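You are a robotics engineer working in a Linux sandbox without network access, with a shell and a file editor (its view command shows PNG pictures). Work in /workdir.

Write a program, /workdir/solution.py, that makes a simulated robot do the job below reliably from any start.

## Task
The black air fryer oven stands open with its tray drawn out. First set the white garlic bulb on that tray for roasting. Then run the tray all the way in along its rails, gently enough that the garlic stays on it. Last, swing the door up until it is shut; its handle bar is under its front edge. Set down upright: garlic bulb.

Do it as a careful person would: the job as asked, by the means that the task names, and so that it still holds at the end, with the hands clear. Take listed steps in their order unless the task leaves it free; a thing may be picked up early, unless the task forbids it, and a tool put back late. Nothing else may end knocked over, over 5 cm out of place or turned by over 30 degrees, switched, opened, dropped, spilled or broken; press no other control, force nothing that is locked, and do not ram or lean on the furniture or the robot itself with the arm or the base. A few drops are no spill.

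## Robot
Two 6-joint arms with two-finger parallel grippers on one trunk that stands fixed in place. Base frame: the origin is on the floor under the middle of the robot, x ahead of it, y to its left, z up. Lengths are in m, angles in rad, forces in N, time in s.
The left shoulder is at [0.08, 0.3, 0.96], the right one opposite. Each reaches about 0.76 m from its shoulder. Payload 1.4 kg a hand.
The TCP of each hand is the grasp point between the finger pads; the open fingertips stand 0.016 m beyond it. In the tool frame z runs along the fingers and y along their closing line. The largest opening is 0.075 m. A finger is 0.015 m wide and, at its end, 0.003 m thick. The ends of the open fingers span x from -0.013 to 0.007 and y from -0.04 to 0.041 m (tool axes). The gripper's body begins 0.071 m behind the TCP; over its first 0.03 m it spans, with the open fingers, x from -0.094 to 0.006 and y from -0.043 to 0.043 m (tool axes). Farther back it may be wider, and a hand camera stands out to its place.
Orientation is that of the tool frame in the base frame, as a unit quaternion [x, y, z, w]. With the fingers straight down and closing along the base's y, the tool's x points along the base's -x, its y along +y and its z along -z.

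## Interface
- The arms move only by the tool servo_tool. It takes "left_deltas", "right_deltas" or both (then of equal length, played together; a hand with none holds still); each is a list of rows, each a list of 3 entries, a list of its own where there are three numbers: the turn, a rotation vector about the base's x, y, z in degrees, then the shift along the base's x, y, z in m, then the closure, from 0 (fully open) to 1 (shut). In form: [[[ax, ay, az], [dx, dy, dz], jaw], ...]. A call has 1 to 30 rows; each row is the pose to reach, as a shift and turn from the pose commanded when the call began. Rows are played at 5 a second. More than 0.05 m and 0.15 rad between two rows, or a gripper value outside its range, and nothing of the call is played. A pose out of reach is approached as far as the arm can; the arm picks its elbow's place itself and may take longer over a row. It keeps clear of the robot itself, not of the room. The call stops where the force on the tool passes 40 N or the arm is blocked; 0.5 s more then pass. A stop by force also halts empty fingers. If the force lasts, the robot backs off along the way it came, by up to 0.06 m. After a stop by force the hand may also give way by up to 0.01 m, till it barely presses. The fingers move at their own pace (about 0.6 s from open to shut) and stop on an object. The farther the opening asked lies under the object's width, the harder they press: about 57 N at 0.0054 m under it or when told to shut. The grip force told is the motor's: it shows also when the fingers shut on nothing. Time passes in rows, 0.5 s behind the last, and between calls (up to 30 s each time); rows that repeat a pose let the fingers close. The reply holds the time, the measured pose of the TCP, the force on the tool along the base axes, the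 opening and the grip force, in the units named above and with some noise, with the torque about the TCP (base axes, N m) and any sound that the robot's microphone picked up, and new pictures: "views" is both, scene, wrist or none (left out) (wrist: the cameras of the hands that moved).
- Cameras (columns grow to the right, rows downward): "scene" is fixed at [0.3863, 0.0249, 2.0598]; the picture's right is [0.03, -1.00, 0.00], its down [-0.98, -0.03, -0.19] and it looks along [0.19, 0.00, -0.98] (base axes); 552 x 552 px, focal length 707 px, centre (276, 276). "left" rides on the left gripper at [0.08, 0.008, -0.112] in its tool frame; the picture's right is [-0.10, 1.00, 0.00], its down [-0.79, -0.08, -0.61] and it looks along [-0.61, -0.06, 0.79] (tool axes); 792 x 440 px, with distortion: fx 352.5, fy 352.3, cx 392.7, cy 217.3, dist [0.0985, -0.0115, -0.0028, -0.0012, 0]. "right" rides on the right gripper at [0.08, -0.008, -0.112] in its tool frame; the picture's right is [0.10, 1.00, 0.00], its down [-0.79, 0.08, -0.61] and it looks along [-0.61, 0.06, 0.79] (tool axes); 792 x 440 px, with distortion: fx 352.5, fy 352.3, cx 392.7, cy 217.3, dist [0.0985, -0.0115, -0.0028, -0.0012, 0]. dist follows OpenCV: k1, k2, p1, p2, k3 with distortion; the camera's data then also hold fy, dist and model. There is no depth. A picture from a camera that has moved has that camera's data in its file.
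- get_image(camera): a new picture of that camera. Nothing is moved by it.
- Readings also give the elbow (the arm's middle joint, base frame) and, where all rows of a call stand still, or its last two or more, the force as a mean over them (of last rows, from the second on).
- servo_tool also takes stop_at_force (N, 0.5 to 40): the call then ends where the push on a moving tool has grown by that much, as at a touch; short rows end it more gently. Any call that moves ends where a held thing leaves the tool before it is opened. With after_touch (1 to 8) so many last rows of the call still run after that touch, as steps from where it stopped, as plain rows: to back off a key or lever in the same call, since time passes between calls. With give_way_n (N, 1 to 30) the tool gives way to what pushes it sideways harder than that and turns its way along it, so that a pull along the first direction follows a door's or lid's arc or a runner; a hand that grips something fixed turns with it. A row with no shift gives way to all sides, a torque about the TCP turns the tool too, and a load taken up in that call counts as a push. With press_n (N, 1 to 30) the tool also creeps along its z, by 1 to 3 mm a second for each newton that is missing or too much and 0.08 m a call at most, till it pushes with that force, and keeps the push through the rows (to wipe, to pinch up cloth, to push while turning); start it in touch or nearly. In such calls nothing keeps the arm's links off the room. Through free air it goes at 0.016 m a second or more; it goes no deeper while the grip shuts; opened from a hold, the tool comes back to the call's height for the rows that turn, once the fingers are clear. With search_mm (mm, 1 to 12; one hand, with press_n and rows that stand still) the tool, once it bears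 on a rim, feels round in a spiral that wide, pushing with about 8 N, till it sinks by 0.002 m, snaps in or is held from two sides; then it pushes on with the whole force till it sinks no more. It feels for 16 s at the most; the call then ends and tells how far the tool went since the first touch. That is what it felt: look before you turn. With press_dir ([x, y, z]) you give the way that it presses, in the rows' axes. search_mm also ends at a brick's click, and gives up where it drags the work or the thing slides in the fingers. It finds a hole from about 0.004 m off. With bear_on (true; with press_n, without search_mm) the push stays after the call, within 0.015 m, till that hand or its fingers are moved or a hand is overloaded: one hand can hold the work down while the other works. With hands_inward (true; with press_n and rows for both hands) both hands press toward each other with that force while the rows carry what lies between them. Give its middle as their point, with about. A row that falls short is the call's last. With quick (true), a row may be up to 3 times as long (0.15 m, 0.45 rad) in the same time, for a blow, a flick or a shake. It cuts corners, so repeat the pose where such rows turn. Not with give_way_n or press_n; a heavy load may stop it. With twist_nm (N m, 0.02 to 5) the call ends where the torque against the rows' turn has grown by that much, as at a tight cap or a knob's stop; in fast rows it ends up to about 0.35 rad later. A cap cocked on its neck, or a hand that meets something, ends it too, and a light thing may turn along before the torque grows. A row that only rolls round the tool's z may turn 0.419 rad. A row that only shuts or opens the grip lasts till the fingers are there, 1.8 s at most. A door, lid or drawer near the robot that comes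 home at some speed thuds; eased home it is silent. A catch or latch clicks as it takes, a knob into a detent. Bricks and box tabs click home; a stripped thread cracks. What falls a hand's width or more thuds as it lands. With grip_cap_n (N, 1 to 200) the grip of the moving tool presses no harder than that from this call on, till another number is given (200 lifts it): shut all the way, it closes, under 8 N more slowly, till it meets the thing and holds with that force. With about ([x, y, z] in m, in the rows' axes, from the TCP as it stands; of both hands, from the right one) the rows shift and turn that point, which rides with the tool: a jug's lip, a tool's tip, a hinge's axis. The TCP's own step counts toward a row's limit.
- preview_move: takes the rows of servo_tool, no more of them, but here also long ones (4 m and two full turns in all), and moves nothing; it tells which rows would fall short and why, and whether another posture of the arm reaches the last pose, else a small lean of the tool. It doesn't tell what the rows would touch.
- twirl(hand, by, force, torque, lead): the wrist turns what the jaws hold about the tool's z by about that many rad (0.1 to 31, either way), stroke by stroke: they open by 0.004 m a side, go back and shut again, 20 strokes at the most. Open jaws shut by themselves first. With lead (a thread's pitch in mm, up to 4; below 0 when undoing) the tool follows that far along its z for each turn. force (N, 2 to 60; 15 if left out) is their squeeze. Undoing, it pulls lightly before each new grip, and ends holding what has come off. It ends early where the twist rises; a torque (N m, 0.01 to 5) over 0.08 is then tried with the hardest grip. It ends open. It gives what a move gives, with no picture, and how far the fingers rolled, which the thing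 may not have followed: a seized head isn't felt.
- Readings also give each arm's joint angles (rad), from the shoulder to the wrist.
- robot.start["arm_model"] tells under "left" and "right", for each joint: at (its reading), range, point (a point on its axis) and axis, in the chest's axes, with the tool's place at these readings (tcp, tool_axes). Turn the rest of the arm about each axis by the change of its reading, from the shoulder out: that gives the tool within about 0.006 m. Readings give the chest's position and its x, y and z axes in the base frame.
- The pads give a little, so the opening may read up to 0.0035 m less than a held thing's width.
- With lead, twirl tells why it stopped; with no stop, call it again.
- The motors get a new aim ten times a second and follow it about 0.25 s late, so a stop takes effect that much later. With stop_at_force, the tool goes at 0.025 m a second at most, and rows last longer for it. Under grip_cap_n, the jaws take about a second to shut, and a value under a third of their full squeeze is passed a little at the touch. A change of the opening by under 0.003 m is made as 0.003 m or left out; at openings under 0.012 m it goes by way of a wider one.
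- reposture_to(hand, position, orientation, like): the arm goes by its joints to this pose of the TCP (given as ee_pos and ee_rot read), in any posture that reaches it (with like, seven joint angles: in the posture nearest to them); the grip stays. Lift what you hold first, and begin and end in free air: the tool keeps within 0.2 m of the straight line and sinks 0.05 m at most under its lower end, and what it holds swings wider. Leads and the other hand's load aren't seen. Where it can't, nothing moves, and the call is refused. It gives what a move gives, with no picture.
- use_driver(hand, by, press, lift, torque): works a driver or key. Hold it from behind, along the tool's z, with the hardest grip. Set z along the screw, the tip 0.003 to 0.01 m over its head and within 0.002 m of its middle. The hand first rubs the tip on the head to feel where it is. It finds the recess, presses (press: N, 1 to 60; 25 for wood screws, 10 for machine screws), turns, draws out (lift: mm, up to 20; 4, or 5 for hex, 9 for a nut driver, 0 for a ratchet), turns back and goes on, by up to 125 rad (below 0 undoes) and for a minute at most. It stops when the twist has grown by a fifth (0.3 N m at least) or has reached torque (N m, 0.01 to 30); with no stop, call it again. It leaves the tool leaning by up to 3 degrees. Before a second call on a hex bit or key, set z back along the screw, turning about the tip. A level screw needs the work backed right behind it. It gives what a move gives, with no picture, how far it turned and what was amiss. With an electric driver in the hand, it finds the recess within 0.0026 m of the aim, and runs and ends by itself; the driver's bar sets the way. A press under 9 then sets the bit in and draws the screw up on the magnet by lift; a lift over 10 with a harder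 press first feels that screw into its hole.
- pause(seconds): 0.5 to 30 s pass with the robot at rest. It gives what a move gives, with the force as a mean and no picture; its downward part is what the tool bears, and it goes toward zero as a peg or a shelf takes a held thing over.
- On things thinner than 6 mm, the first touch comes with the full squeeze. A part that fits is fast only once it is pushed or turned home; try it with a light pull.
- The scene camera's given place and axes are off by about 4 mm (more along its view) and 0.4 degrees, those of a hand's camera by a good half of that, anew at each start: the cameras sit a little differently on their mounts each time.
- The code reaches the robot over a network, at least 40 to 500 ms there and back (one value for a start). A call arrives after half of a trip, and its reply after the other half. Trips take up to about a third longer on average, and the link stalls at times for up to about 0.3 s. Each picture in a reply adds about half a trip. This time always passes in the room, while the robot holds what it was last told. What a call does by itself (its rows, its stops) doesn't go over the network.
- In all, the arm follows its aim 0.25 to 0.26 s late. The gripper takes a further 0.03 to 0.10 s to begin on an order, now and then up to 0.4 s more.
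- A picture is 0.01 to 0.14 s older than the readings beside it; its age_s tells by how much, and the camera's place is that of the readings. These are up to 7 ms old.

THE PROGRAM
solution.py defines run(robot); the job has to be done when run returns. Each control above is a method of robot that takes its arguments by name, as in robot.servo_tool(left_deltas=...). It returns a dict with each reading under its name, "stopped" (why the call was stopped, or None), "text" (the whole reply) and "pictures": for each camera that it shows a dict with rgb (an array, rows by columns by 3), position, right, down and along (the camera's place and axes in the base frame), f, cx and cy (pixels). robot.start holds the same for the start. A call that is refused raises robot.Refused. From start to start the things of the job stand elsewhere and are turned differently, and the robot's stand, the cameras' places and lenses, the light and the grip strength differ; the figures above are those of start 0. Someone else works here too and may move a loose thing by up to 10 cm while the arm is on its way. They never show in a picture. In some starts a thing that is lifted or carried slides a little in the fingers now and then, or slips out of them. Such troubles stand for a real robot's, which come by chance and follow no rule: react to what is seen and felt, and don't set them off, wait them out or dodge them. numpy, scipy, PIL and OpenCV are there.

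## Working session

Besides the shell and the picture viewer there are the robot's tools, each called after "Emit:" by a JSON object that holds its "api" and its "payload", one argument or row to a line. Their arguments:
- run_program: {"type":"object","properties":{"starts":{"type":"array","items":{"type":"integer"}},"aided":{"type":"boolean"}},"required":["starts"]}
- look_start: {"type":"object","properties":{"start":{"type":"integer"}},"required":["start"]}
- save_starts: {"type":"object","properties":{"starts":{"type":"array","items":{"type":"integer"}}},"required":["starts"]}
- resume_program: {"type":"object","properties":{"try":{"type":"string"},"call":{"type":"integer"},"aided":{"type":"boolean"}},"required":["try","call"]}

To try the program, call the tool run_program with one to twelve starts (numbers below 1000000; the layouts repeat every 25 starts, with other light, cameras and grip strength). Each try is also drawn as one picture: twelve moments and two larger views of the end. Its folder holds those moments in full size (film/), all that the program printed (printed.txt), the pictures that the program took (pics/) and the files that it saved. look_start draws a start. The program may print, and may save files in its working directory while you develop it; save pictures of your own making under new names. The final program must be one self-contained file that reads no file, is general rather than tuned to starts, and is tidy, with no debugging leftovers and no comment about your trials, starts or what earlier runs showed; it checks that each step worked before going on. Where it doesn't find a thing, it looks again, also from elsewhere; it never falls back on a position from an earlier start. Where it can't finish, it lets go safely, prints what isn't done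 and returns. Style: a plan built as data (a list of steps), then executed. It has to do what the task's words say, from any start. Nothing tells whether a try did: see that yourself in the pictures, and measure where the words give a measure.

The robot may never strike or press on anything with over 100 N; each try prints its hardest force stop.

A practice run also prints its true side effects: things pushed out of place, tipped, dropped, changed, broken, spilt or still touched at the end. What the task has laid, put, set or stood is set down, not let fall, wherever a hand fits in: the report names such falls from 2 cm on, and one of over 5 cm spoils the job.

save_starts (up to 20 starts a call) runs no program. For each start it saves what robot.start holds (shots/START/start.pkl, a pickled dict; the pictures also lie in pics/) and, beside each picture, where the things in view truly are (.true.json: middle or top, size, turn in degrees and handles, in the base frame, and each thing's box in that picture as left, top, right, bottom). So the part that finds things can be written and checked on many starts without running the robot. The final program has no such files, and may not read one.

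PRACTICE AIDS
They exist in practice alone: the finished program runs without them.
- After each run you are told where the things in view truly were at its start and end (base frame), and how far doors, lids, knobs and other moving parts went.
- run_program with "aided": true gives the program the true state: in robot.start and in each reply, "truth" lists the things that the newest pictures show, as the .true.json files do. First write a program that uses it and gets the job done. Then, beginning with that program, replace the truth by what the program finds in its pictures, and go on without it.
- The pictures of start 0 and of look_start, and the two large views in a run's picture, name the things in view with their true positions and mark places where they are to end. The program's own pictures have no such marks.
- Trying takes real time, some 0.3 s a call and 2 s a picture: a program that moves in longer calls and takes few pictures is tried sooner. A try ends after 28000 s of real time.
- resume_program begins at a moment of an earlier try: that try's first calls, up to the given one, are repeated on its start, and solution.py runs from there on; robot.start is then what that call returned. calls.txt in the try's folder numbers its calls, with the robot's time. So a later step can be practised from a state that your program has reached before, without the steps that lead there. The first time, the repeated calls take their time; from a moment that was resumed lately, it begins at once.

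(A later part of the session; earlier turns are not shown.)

View /workdir/pics/m0.png

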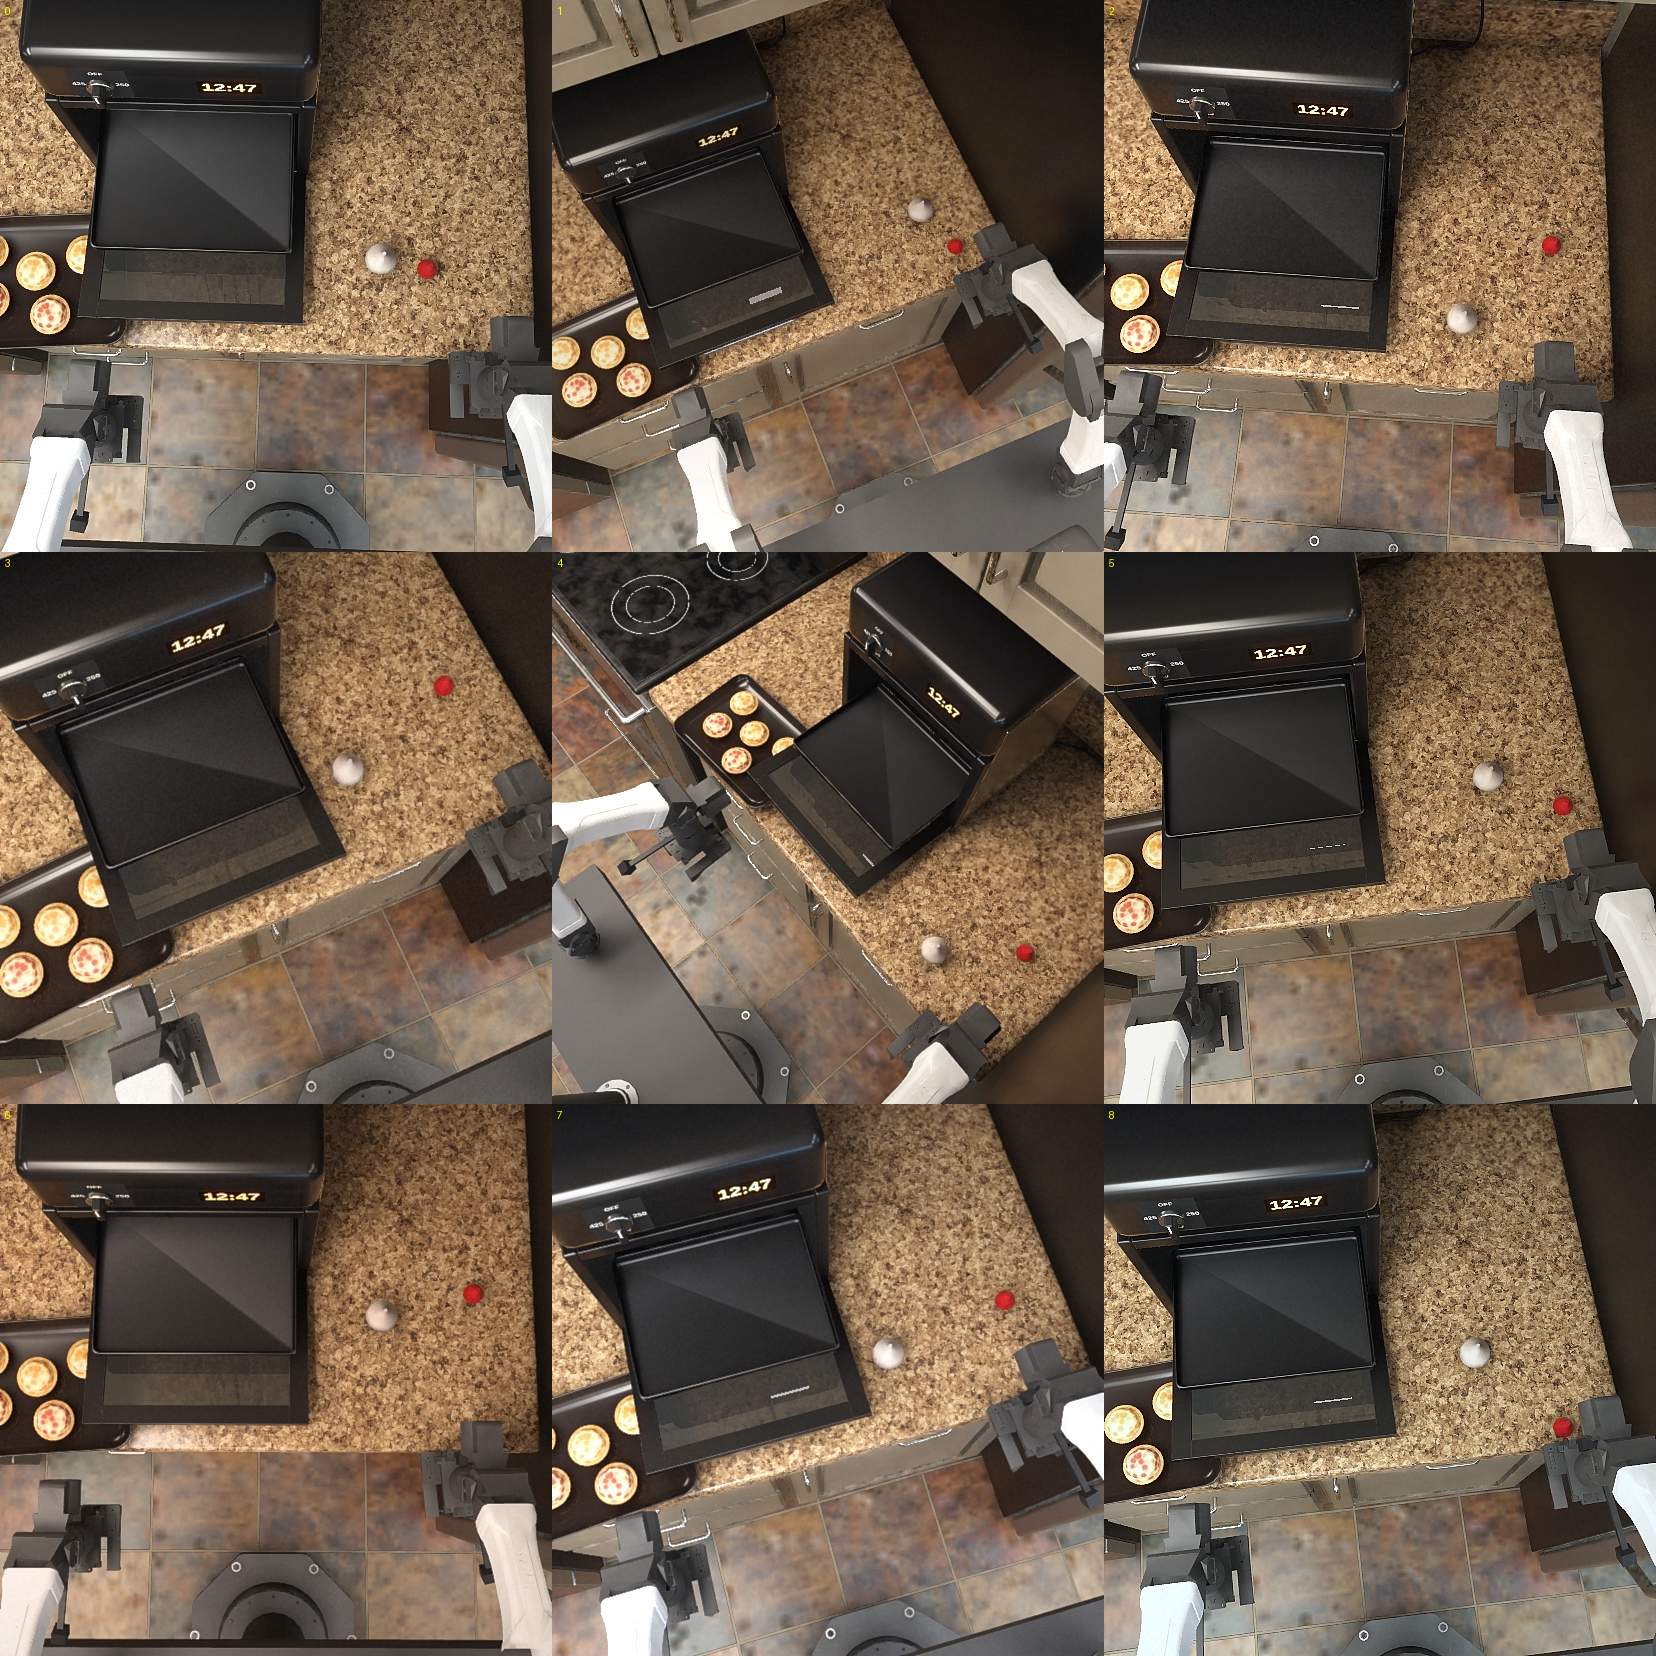

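View /workdir/pics/m9.png

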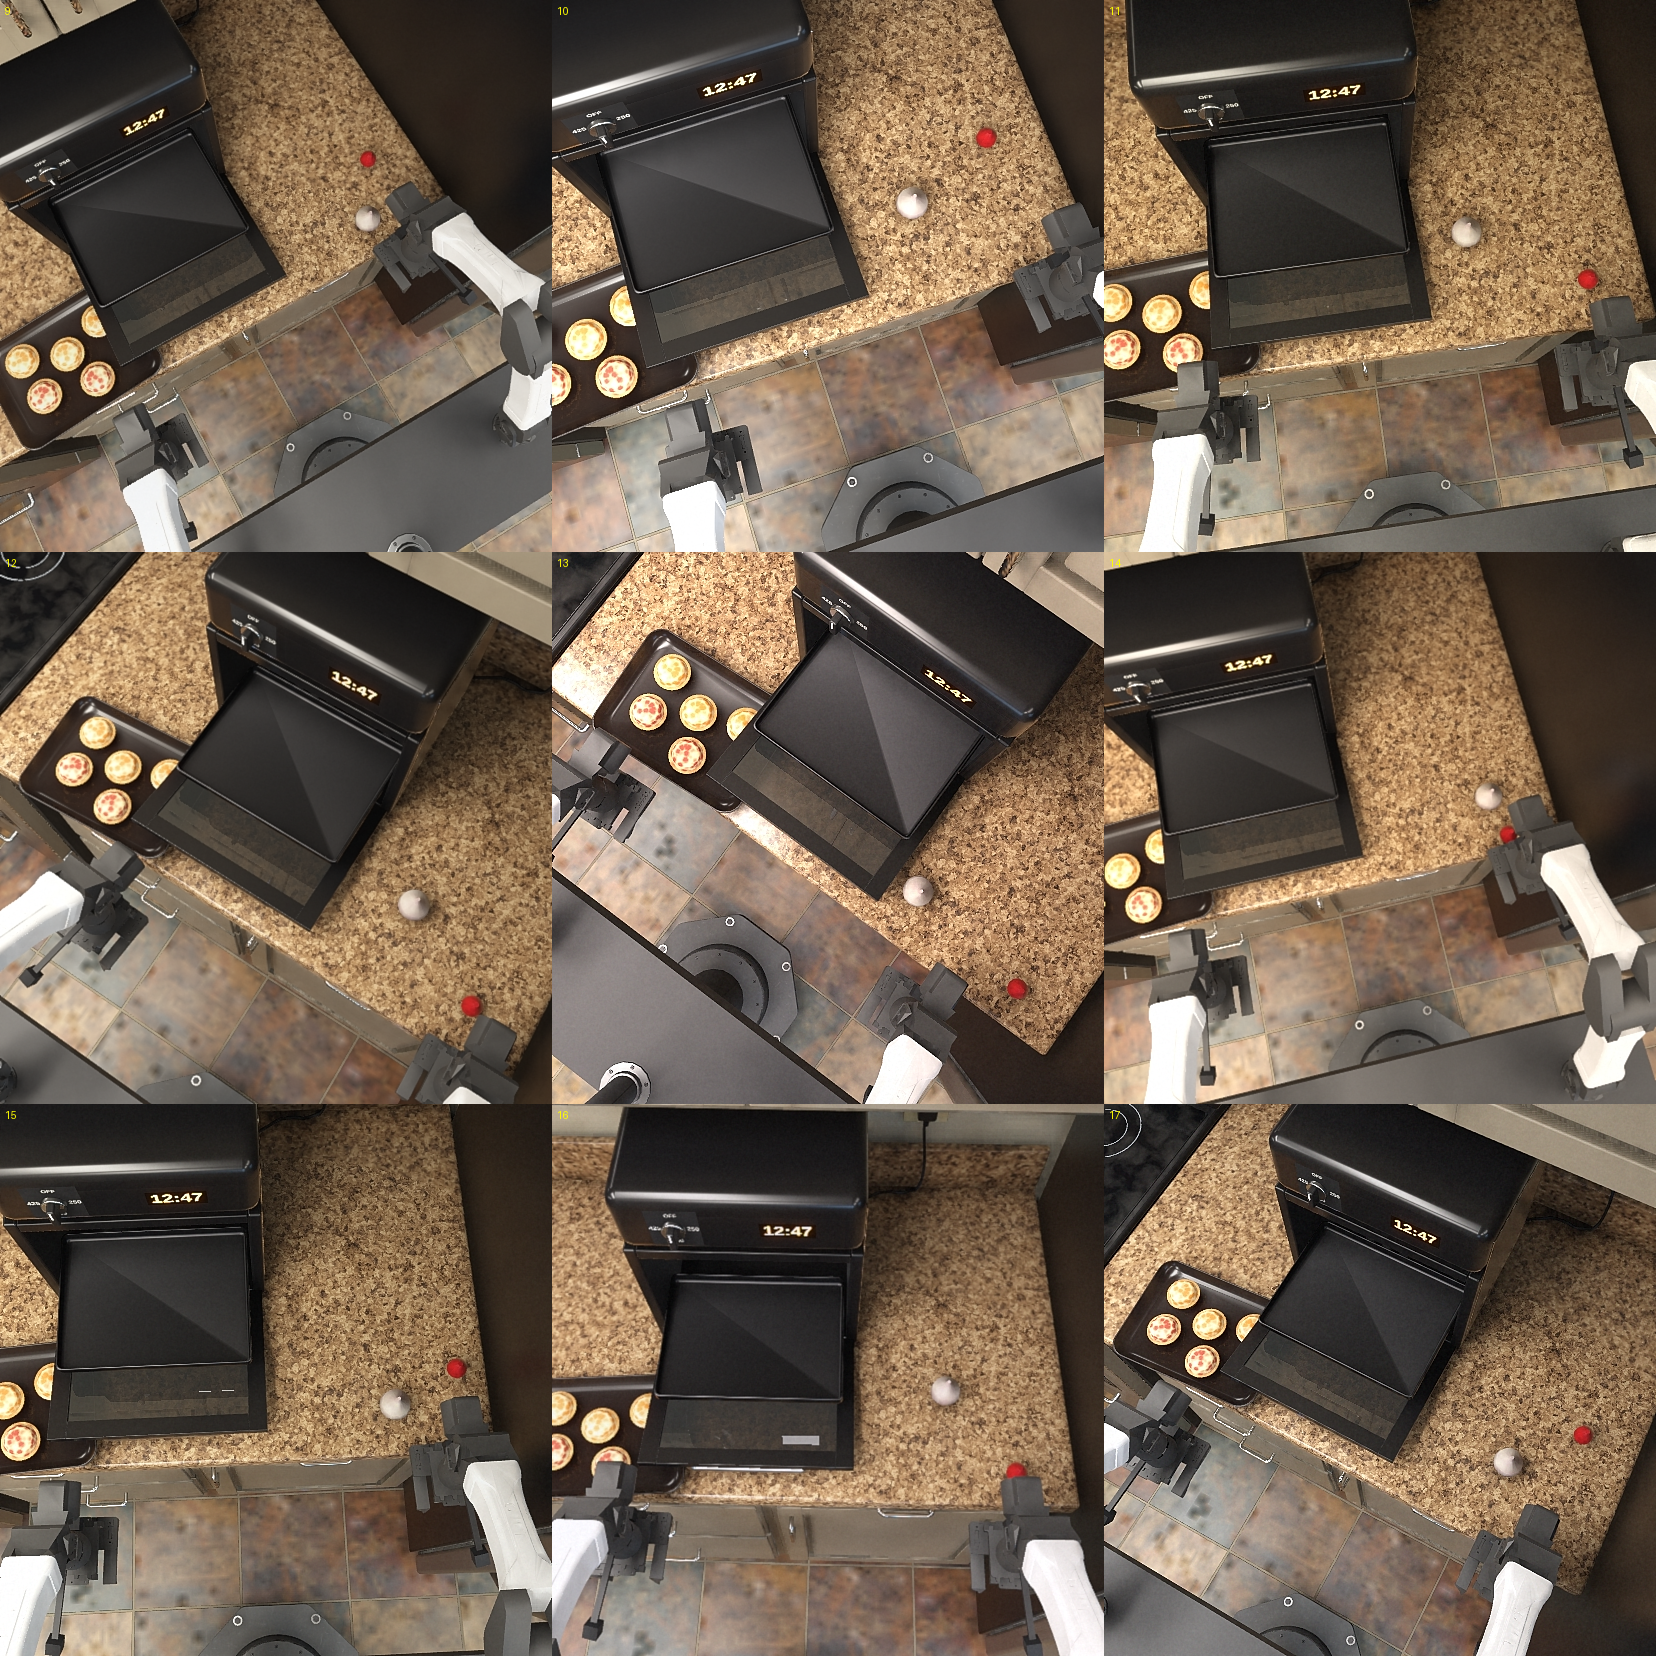

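View /workdir/pics/m18.png

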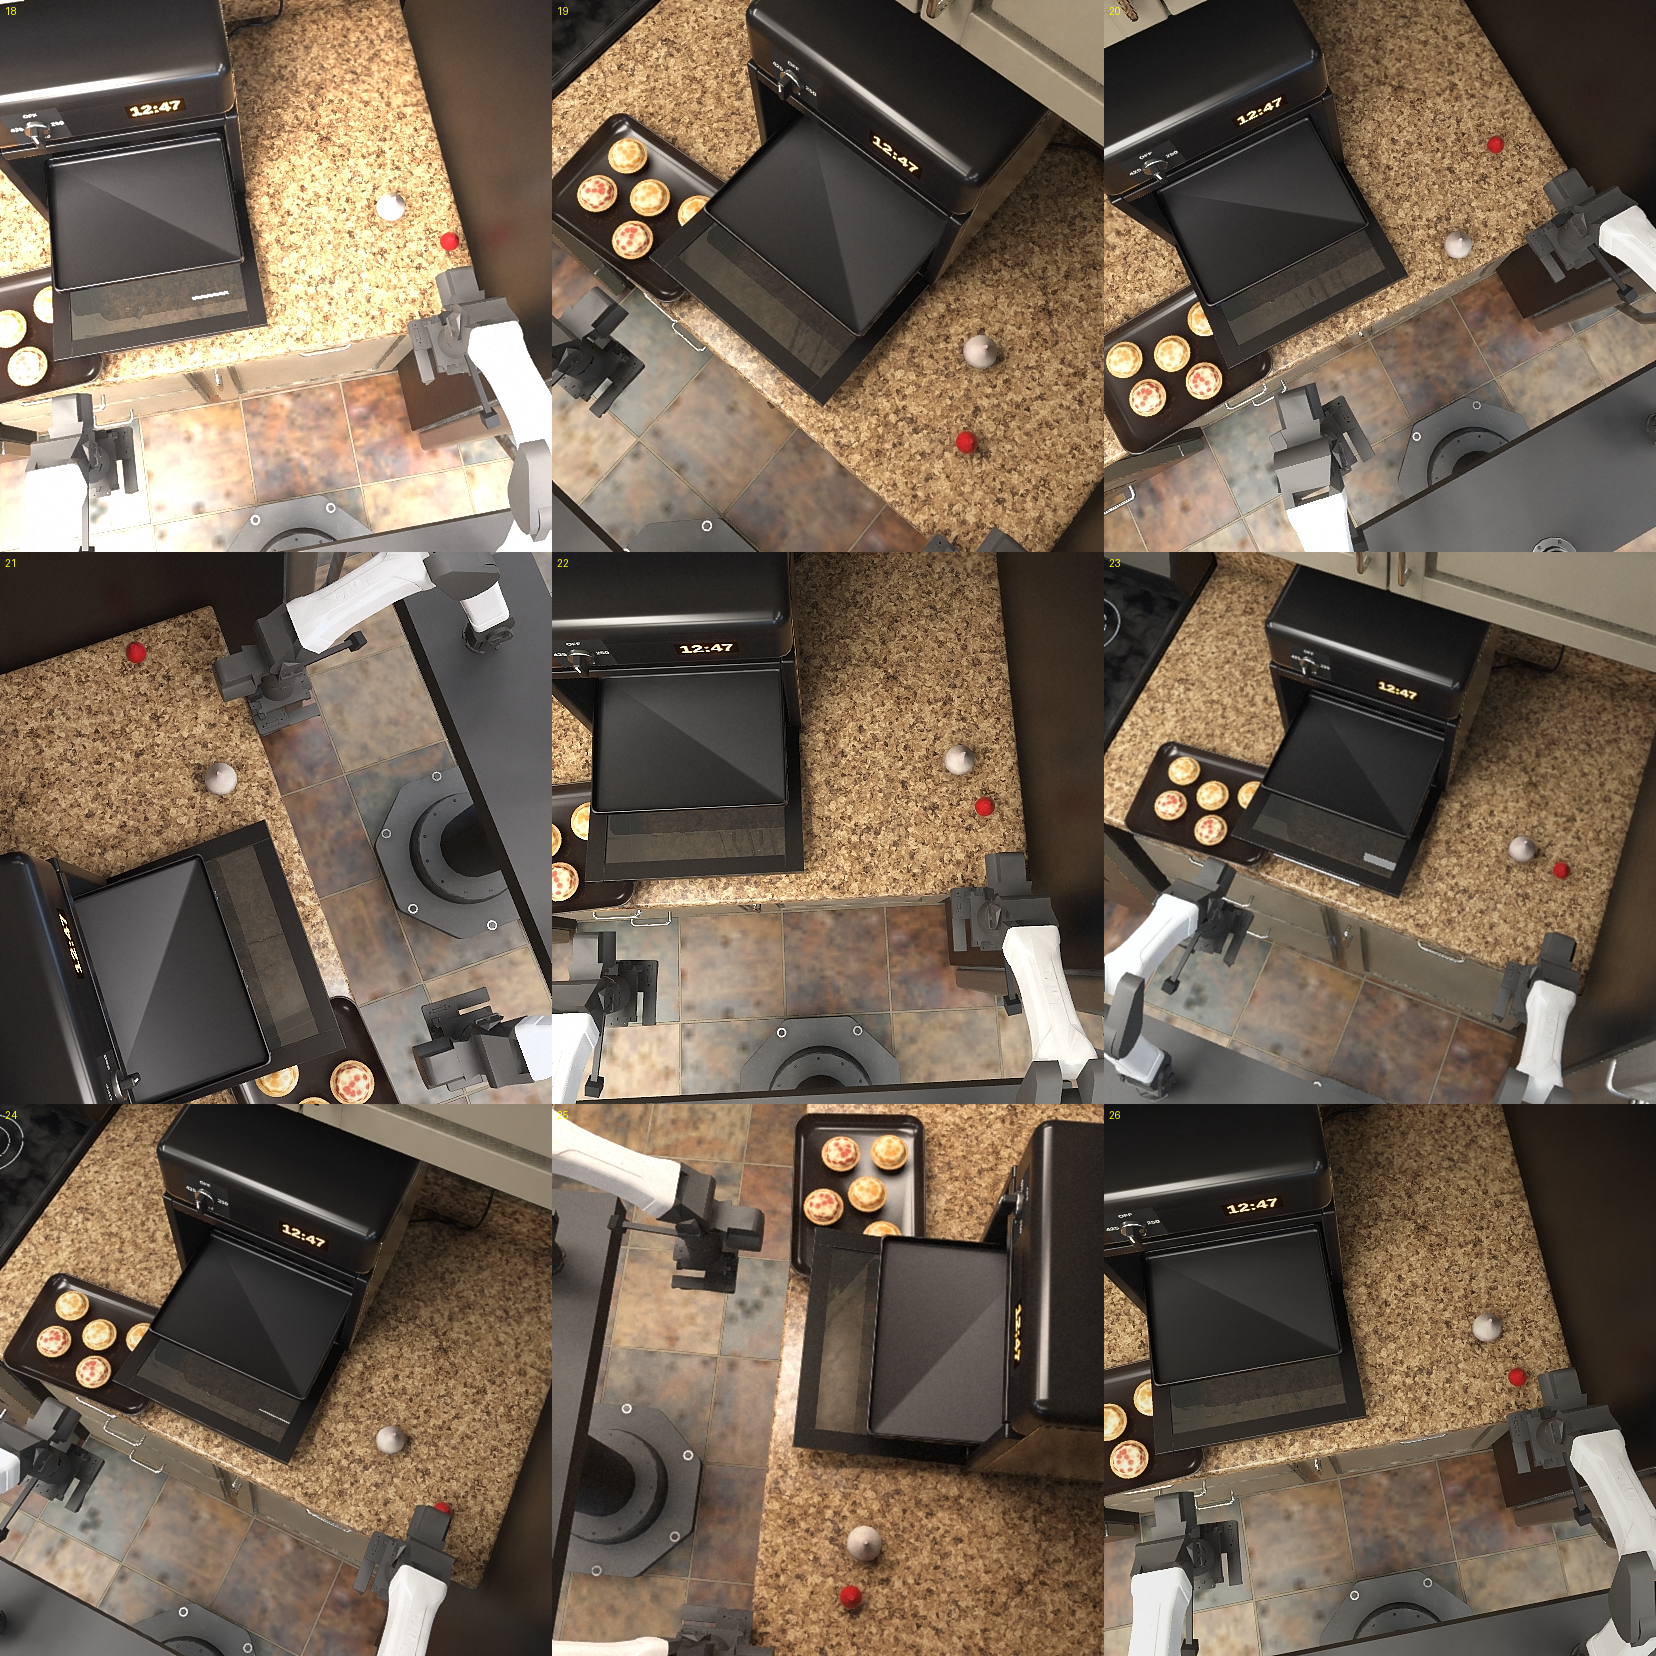

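```bash
mkdir -p /workdir/dev; cd /workdir; cat > dev/kin.py <<'EOF'
import numpy as np, pickle
from scipy.spatial.transform import Rotation as Rot
from scipy.optimize import least_squares
np.set_printoptions(precision=3,suppress=True,linewidth=160)
class Arm:
    def __init__(s,model,chest=(0,0,0.96)):
        k=[0,1,3,4,5,6]
        s.at=np.array(model['at'])[k]; s.rng=np.array(model['range'])[k]
        s.pt=np.array(model['point'])[k]+chest; s.ax=np.array(model['axis'])[k]
        s.ax/=np.linalg.norm(s.ax,axis=1)[:,None]
        s.tcp=np.array(model['tcp'])+chest; s.R=Rot.from_matrix(np.array(model['tool_axes']).T).as_matrix()
    def fk(s,q,full=False):
        R=np.eye(3);t=np.zeros(3);pts=[]
        for i in range(6):
            pts.append(R@s.pt[i]+t)
            Ri=Rot.from_rotvec(s.ax[i]*(q[i]-s.at[i])).as_matrix()
            t=t+R@(s.pt[i]-Ri@s.pt[i]);R=R@Ri
        if full: return R@s.tcp+t,R@s.R,pts
        return R@s.tcp+t,R@s.R
    def ik(s,p,R,q0=None):
        def f(q):
            a,B=s.fk(q); return np.r_[a-p,0.2*Rot.from_matrix(B@R.T).as_rotvec()]
        q0=np.array([0,0.8,1.0,0,1.57,0]) if q0 is None else q0
        r=least_squares(f,np.clip(q0,s.rng[:,0]+1e-3,s.rng[:,1]-1e-3),bounds=(s.rng[:,0],s.rng[:,1]))
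        return r.x,np.linalg.norm(r.fun)
def ori(yaw,pitch,roll=0):
    F=np.array([[0,0,1],[0,1,0],[-1,0,0.]])
    return Rot.from_euler('ZYX',[yaw,pitch,roll],degrees=True).as_matrix()@F
def load(s): return pickle.load(open(f'/workdir/shots/{s}/start.pkl','rb'))
def backproj(p,u,v,z):
    d=p['along']+p['right']*(u-p['cx'])/p['f']+p['down']*(v-p['cy'])/p['f']
    return p['position']+d*(z-p['position'][2])/d[2]
EOF
cat > dev/t1.py <<'EOF'
from kin import *
d=load(0);A=Arm(d['arm_model']['right']);L=Arm(d['arm_model']['left'])
print(ori(0,90))
for z in (0.94,1.02):
  for roll in (0,20,40,90):
    row=[]
    for p in (0,10,15,20,25,30,35,40,45,60):
        lo,hi=0.5,0.8
        for _ in range(9):
            m=(lo+hi)/2
            q,e=A.ik(np.array([0.06+m,-0.3,z]),ori(0,p,roll))
            if e<5e-4 and q[2]>0.25: lo=m
            else: hi=m
        row.append(lo)
    print(z,roll,np.array(row))
p=d['pictures']['scene']
for n,u,v,z in [('counter edge',300,357,.914),('door FR',302,323,.971),('door FL',79,317,.971),('tray FR',292,253,1.005),('tray FL',92,248,1.005),('tray BR',296,112,1.005),('panel',530,200,.914)]: print(n,backproj(p,u,v,z))
EOF
cd dev; python3 t1.py; python3 -c "
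from kin import *
from PIL import Image
a=Image.fromarray(load(16)['pictures']['scene']['rgb']).crop((30,100,350,420)).resize((960,960),Image.LANCZOS)
a=np.array(a)/255.; Image.fromarray((a**0.6*255).astype('uint8')).save('../pics/z.png')"
```

```text
[[-1.  0.  0.]
 [ 0.  1.  0.]
 [-0.  0. -1.]]
0.94 0 [0.776 0.761 0.75  0.736 0.721 0.703 0.684 0.663 0.642 0.573]
0.94 20 [0.775 0.761 0.751 0.737 0.722 0.705 0.686 0.666 0.644 0.576]
0.94 40 [0.775 0.763 0.753 0.741 0.727 0.71  0.692 0.672 0.651 0.584]
0.94 90 [0.774 0.771 0.765 0.757 0.746 0.733 0.717 0.7   0.682 0.619]
1.02 0 [0.765 0.744 0.73  0.713 0.695 0.673 0.652 0.628 0.604 0.529]
1.02 20 [0.766 0.746 0.731 0.714 0.696 0.676 0.654 0.631 0.607 0.532]
1.02 40 [0.767 0.748 0.735 0.719 0.702 0.682 0.661 0.638 0.614 0.54 ]
1.02 90 [0.771 0.761 0.752 0.74  0.726 0.71  0.692 0.672 0.65  0.579]
counter edge [ 0.479 -0.012  0.914]
door FR [ 0.527 -0.012  0.971]
door FL [0.528 0.334 0.971]
tray FR [0.63  0.007 1.005]
tray FL [0.63  0.313 1.005]
tray BR [0.86  0.005 1.005]
panel [ 0.753 -0.395  0.914]
```

View /workdir/pics/z.png

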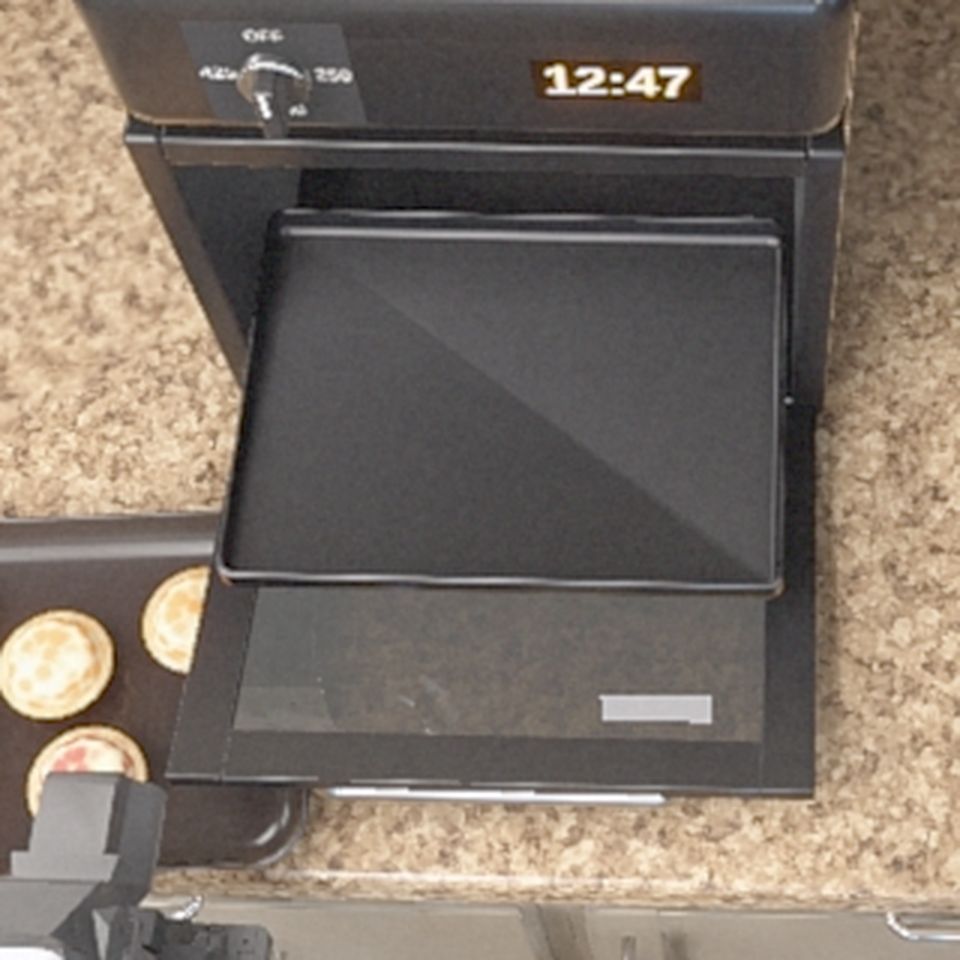

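```bash
cd /workdir; cat > dev/lib0.py <<'EOF'
import numpy as np, pickle
from scipy.spatial.transform import Rotation as Rot, Slerp
np.set_printoptions(precision=4,suppress=True,linewidth=160)
def ori(yaw,pitch,roll=0):
    F=np.array([[0,0,1],[0,1,0],[-1,0,0.]])
    return Rot.from_euler('ZYX',[yaw,pitch,roll],degrees=True).as_matrix()@F
def ypr(R):
    F=np.array([[0,0,1],[0,1,0],[-1,0,0.]])
    return Rot.from_matrix(R@F.T).as_euler('ZYX',degrees=True)
LOG=[]
class Hand:
    def __init__(s,robot,name):
        s.robot=robot;s.name=name;s.read(robot.start);s.p=s.pos.copy();s.R=s.rot.copy();s.jaw=0.
    def read(s,r):
        s.r=r;s.pos=np.array(r[s.name+'_ee_pos']);s.rot=Rot.from_quat(r[s.name+'_ee_rot']).as_matrix()
    def go(s,p=None,R=None,jaw=None,v=0.03,w=0.12,hold=0,tag='',**kw):
        p=s.p if p is None else np.array(p,float);R=s.R if R is None else R;jaw=s.jaw if jaw is None else jaw
        rv=Rot.from_matrix(R@s.R.T).as_rotvec();d=p-s.p
        n=int(max(1,np.ceil(np.linalg.norm(d)/v),np.ceil(np.linalg.norm(rv)/w)))
        n=min(n,30-hold)
        rows=[[list(np.degrees(rv)*min(1,k/n)),list(d*min(1,k/n)),jaw] for k in range(1,n+1+hold)]
        r=s.robot.servo_tool(**{s.name+'_deltas':rows},**kw);s.read(r);s.p,s.R,s.jaw=p,R,jaw
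        if r['stopped']: s.p,s.R=s.pos.copy(),s.rot.copy()
        print(tag,s.name,'t',r['time'],'want',p,'err',s.pos-p,'rot',np.degrees(Rot.from_matrix(s.rot@R.T).as_rotvec()).round(1),'F',r[s.name+'_wrist_force'],'w',r[s.name+'_gripper_width'],r['stopped'],'q',r[s.name+'_joint angles'])
        extra=[l for l in r['text'].split('\n') if not l.startswith(('left_','right_','chest','time'))]
        if extra: print('    ',extra)
        LOG.append((tag,r))
        return r
def dump(): pickle.dump(LOG,open('log.pkl','wb'))
EOF
cat > dev/e1.py <<'EOF'
def run(robot):
    L=Hand(robot,'left');R=Hand(robot,'right')
    print([m for m in dir(robot) if not m.startswith('_')])
    L.go([0.33,0.3,1.02])
    R.go([0.36,-0.28,1.05])
    L.go([0.42,0.22,1.0],ori(0,20,0),views='both')
    L.go([0.44,0.17,0.96],ori(0,15,0),views='both')
    L.go([0.44,0.17,0.96],ori(0,10,90),views='both')
    R.go([0.36,-0.1,1.05],ori(80,30,0),views='both')
    L.go([0.44,0.17,0.96],ori(0,10,-90),views='both')
    r=robot.get_image(camera='right');LOG.append(('img',r));print(r.keys())
    L.go([0.40,0.3,1.0],ori(0,20,0))
    R.go([0.47,-0.1,1.0],ori(50,20,0),views='wrist')
    R.go([0.50,-0.1,0.97],ori(50,40,0),views='wrist')
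    R.go([0.50,-0.13,1.05],ori(0,35,0),views='both')
    dump()
EOF
cat dev/lib0.py dev/e1.py > solution.py
```

```text
(no output)
```

Emit:
{"api": "run_program", "payload": {
  "starts": [0],
  "aided": true
}}

```text
start 0: the program ran to its end; ended at 36 s after 12 calls; force stops 0; side effects: none; picture: runs/004_start0/film.png
truly, at the start (base frame, m): garlic bulb middle [0.638, -0.131, 0.943], turned 160.0 degrees; air fryer oven tray top [0.745, 0.17, 0.993], turned -90.0 degrees; air fryer oven tray middle [0.745, 0.17, 0.993], slid to 0.17 (shut 0.0, open 0.17); air fryer oven door middle [0.642, 0.17, 0.948], turned to 81.8 degrees (shut 0.0, open 88.0); fruit tartlet middle [0.53, 0.4, 0.933]; hulled strawberry middle [0.625, -0.208, 0.932], turned -180.0 degrees; snack tray middle [0.585, 0.43, 0.925], turned -176.0 degrees; fruit tartlet middle [0.55, 0.5, 0.933]; fruit tartlet middle [0.6, 0.43, 0.933]; fruit tartlet middle [0.63, 0.351, 0.932]; fruit tartlet middle [0.63, 0.51, 0.933]; can drawer middle [0.744, -0.11, 0.746], slid to 0.0 (shut 0.0, open 0.432)
truly, at the end (base frame, m): garlic bulb middle [0.638, -0.131, 0.943], turned 160.0 degrees; air fryer oven tray top [0.745, 0.17, 0.993], turned -90.0 degrees; air fryer oven tray middle [0.745, 0.17, 0.993], slid to 0.17 (shut 0.0, open 0.17); air fryer oven door middle [0.642, 0.17, 0.948], turned to 81.8 degrees (shut 0.0, open 88.0); hulled strawberry middle [0.625, -0.208, 0.932], turned -180.0 degrees; fruit tartlet middle [0.53, 0.4, 0.933]; snack tray middle [0.585, 0.43, 0.925], turned -176.0 degrees; fruit tartlet middle [0.63, 0.351, 0.932]; fruit tartlet middle [0.6, 0.43, 0.933]; fruit tartlet middle [0.55, 0.5, 0.933]; fruit tartlet middle [0.63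, 0.51, 0.933]; can drawer middle [0.744, -0.11, 0.746], slid to 0.0 (shut 0.0, open 0.432); utensil top drawer middle [0.744, 0.427, 0.743], slid to 0.0 (shut 0.0, open 0.432)
truly, parts that move: air fryer oven tray slides from 0 (shut) to 170 (open) mm: 170 at the start, 170 to 170 on the way, 170 at the end; air fryer oven door turns from 0 (shut) to 88 (open) degrees: 81.8 at the start, 81.8 to 81.8 on the way, 81.8 at the end; can drawer slides from 0 (shut) to 432 (open) mm: 0 at the start, 0 to 0 on the way, 0 at the end; air fryer oven dial turns from 0 (shut) to 270 (open) degrees: 0 at the start, 0 to 0 on the way, 0 at the end; utensil top drawer slides from 0 (shut) to 432 (open) mm: 0 at the start, 0 to 0 on the way, 0 at the end
34, 1.576, 0.037]
     ['right hand out of reach, approached as far as the arm can: row 6 (row 6: joint 4 at its end (1 is at the shoulder); short by 0.03 m and 0.0 rad)', "right joints allow a turn about the tool's z of: [2.094, -2.094]"]
 left t 7.3 want [0.42 0.22 1.  ] err [0.0007 0.0003 0.0042] rot [-0.4 -0.3 -0.2] F [2.6, 1.0, 2.9] w 0.0749 None q [0.344, -0.375, 0.0, 2.499, -0.19, 1.887, 0.126]
     ["left joints allow a turn about the tool's z of: [2.094, -1.92]"]
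 left t 9.2 want [0.44 0.17 0.96] err [0.0016 0.0007 0.004 ] rot [-0.2 -0.3 -0.3] F [-0.5, 0.1, 3.1] w 0.0749 None q [0.506, -0.101, 0.0, 2.562, -0.599, 2.054, 0.141]
     ["left joints allow a turn about the tool's z of: [2.094, -1.92]"]
 left t 13.2 want [0.44 0.17 0.96] err [ 0.0014 -0.0002  0.003 ] rot [-0.3 -0.2  0.2] F [0.6, -0.3, 0.0] w 0.0749 None q [0.675, 0.188, 0.0, 2.618, -1.018, 2.238, -1.429]
     ["left joints allow a turn about the tool's z of: [0.524, -3.491]"]
 right t 17.7 want [ 0.36 -0.1   1.05] err [ 0.0059 -0.004  -0.0273] rot [ 0.1 -0.3 -0.4] F [2.9, -1.6, 1.8] w 0.0749 None q [0.262, -0.086, 0.0, 1.976, 0.609, 0.674, -0.813]
     ["right joints allow a turn about the tool's z of: [2.967, -1.222]"]
 left t 24.4 want [0.44 0.17 0.96] err [ 0.0003 -0.0012  0.0034] rot [ 0.3 -0.2 -0.2] F [0.9, -0.7, -1.1] w 0.0749 None q [0.38, 0.056, 0.0, 2.803, -1.107, 1.943, 1.634]
     ["left joints allow a turn about the tool's z of: [3.665, -0.349]"]
dict_keys(['stopped', 'text', 'taken', 'truth', 'pictures'])
 left t 29.3 want [0.4 0.3 1. ] err [-0.001  -0.0013 -0.0038] rot [-0.3  0.4 -0. ] F [3.2, -0.3, -1.5] w 0.0749 None q [0.005, -0.534, 0.0, 2.611, -0.15, 1.573, 0.005]
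     ["left joints allow a turn about the tool's z of: [2.094, -2.094]"]
 right t 31.2 want [ 0.47 -0.1   1.  ] err [ 0.007  -0.0063 -0.0229] rot [ 0.3 -0.7  0.1] F [0.0, -0.4, 2.7] w 0.0749 None q [0.255, 0.099, 0.0, 2.208, -0.332, 0.991, -0.237]
     ["right joints allow a turn about the tool's z of: [2.269, -1.745]"]
 right t 33.0 want [ 0.5  -0.1   0.97] err [ 0.0035 -0.0049 -0.0264] rot [ 0.6 -0.2 -0.1] F [-6.9, -2.5, -1.4] w 0.0749 None q [0.302, 0.323, 0.0, 1.794, 0.229, 1.138, -0.384]
     ["right joints allow a turn about the tool's z of: [2.443, -1.571]"]
 right t 35.7 want [ 0.5  -0.13  1.05] err [ 0.0053 -0.0042 -0.0359] rot [-0.5  0.2  0.1] F [4.3, 0.9, -1.0] w 0.0749 None q [0.461, 0.173, 0.0, 1.751, 0.318, 1.944, 0.272]
     ["right joints allow a turn about the tool's z of: [1.745, -2.269]"]
```

```bash
cd /workdir; ls runs/004_start0 runs/004_start0/*/; head -5 runs/004_start0/printed.txt; cat runs/004_start0/calls.txt
```

```text
runs/004_start0:
calls.txt
film
film.png
log.pkl
pics
printed.txt
solution.py

runs/004_start0/film/:
00_0s.png
01_7s.png
02_7s.png
03_9s.png
04_13s.png
05_18s.png
06_18s.png
07_24s.png
08_31s.png
09_36s.png
10_36s.png
11_36s.png

runs/004_start0/pics/:
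000_left.json
000_left.png
000_right.json
000_right.png
000_scene.json
000_scene.png
003_left.json
003_left.png
003_scene.json
003_scene.png
004_left.json
004_left.png
004_scene.json
004_scene.png
005_left.json
005_left.png
005_scene.json
005_scene.png
006_right.json
006_right.png
006_scene.json
006_scene.png
007_left.json
007_left.png
007_scene.json
007_scene.png
008_right.json
008_right.png
010_right.json
010_right.png
012_right.json
012_right.png
013_right.json
013_right.png
013_scene.json
013_scene.png
['Refused', 'start']
 left t 1.7 want [0.33 0.3  1.02] err [-0.0005  0.0022  0.0003] rot [ 0.  -0.1 -0.1] F [-5.2, 0.1, -3.9] w 0.0749 None q [-0.003, 0.161, 0.0, 1.491, 1.482, 1.58, -0.002]
     ["left joints allow a turn about the tool's z of: [2.094, -2.094]"]
 right t 3.9 want [ 0.36 -0.28  1.05] err [ 0.0051 -0.0048 -0.0329] rot [-0.1  0.8  0.1] F [1.6, -1.3, -1.1] w 0.0749 None q [0.049, 0.328, 0.0, 1.295, 1.534, 1.576, 0.037]
     ['right hand out of reach, approached as far as the arm can: row 6 (row 6: joint 4 at its end (1 is at the shoulder); short by 0.03 m and 0.0 rad)', "right joints allow a turn about the tool's z of: [2.094, -2.094]"]
1 1.7 s servo_tool
2 3.9 s servo_tool
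3 7.3 s servo_tool
4 9.2 s servo_tool
5 13.2 s servo_tool
6 17.7 s servo_tool
7 24.4 s servo_tool
8 25.2 s get_image
9 29.3 s servo_tool
10 31.2 s servo_tool
11 33.0 s servo_tool
12 35.7 s servo_tool
```

View /workdir/runs/004_start0/film.png

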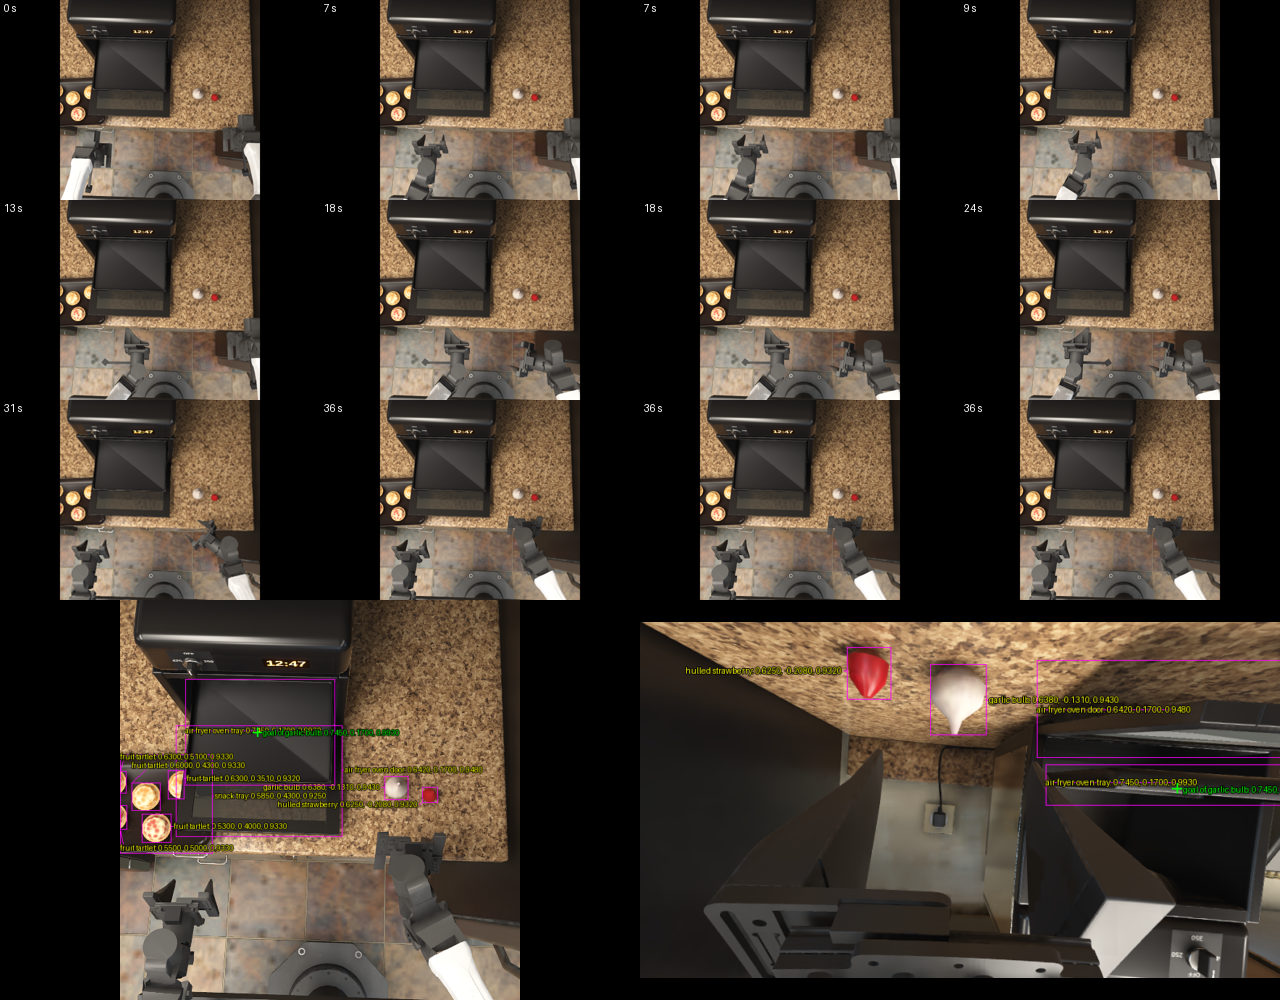

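```bash
cd /workdir; cat > dev/mont.py <<'EOF'
import sys,numpy as np
from PIL import Image,ImageDraw
# usage: mont.py out cols gamma files...
out,cols,g=sys.argv[1],int(sys.argv[2]),float(sys.argv[3])
ims=[]
for f in sys.argv[4:]:
    im=Image.open(f).convert('RGB')
    if ('left' in f or 'right' in f): im=im.rotate(180)
    im=Image.fromarray(((np.array(im)/255.)**g*255).astype('uint8'))
    ImageDraw.Draw(im).text((4,4),'/'.join(f.split('/')[-3:]),fill=(255,255,0)); ims.append(im)
w=max(i.width for i in ims);h=max(i.height for i in ims)
M=Image.new('RGB',(w*cols,h*((len(ims)+cols-1)//cols)))
for k,i in enumerate(ims): M.paste(i,(k%cols*w,k//cols*h))
M.save(out)
EOF
P=runs/004_start0/pics; python3 dev/mont.py pics/z.png 2 0.7 $P/003_left.png $P/004_left.png $P/005_left.png $P/007_left.png $P/006_right.png $P/008_right.png $P/010_right.png $P/012_right.png
python3 -c "
from PIL import Image
import numpy as np
M=Image.new('RGB',(1500,750))
for k,n in enumerate(('006','007')):
    a=Image.open(f'$P/{n}_scene.png').convert('RGB').crop((100,340,400,552)).resize((750,530),Image.LANCZOS); M.paste(a,(750*k,0))
M.crop((0,0,1500,530)).save('pics/z2.png')"
```

```text
(no output)
```

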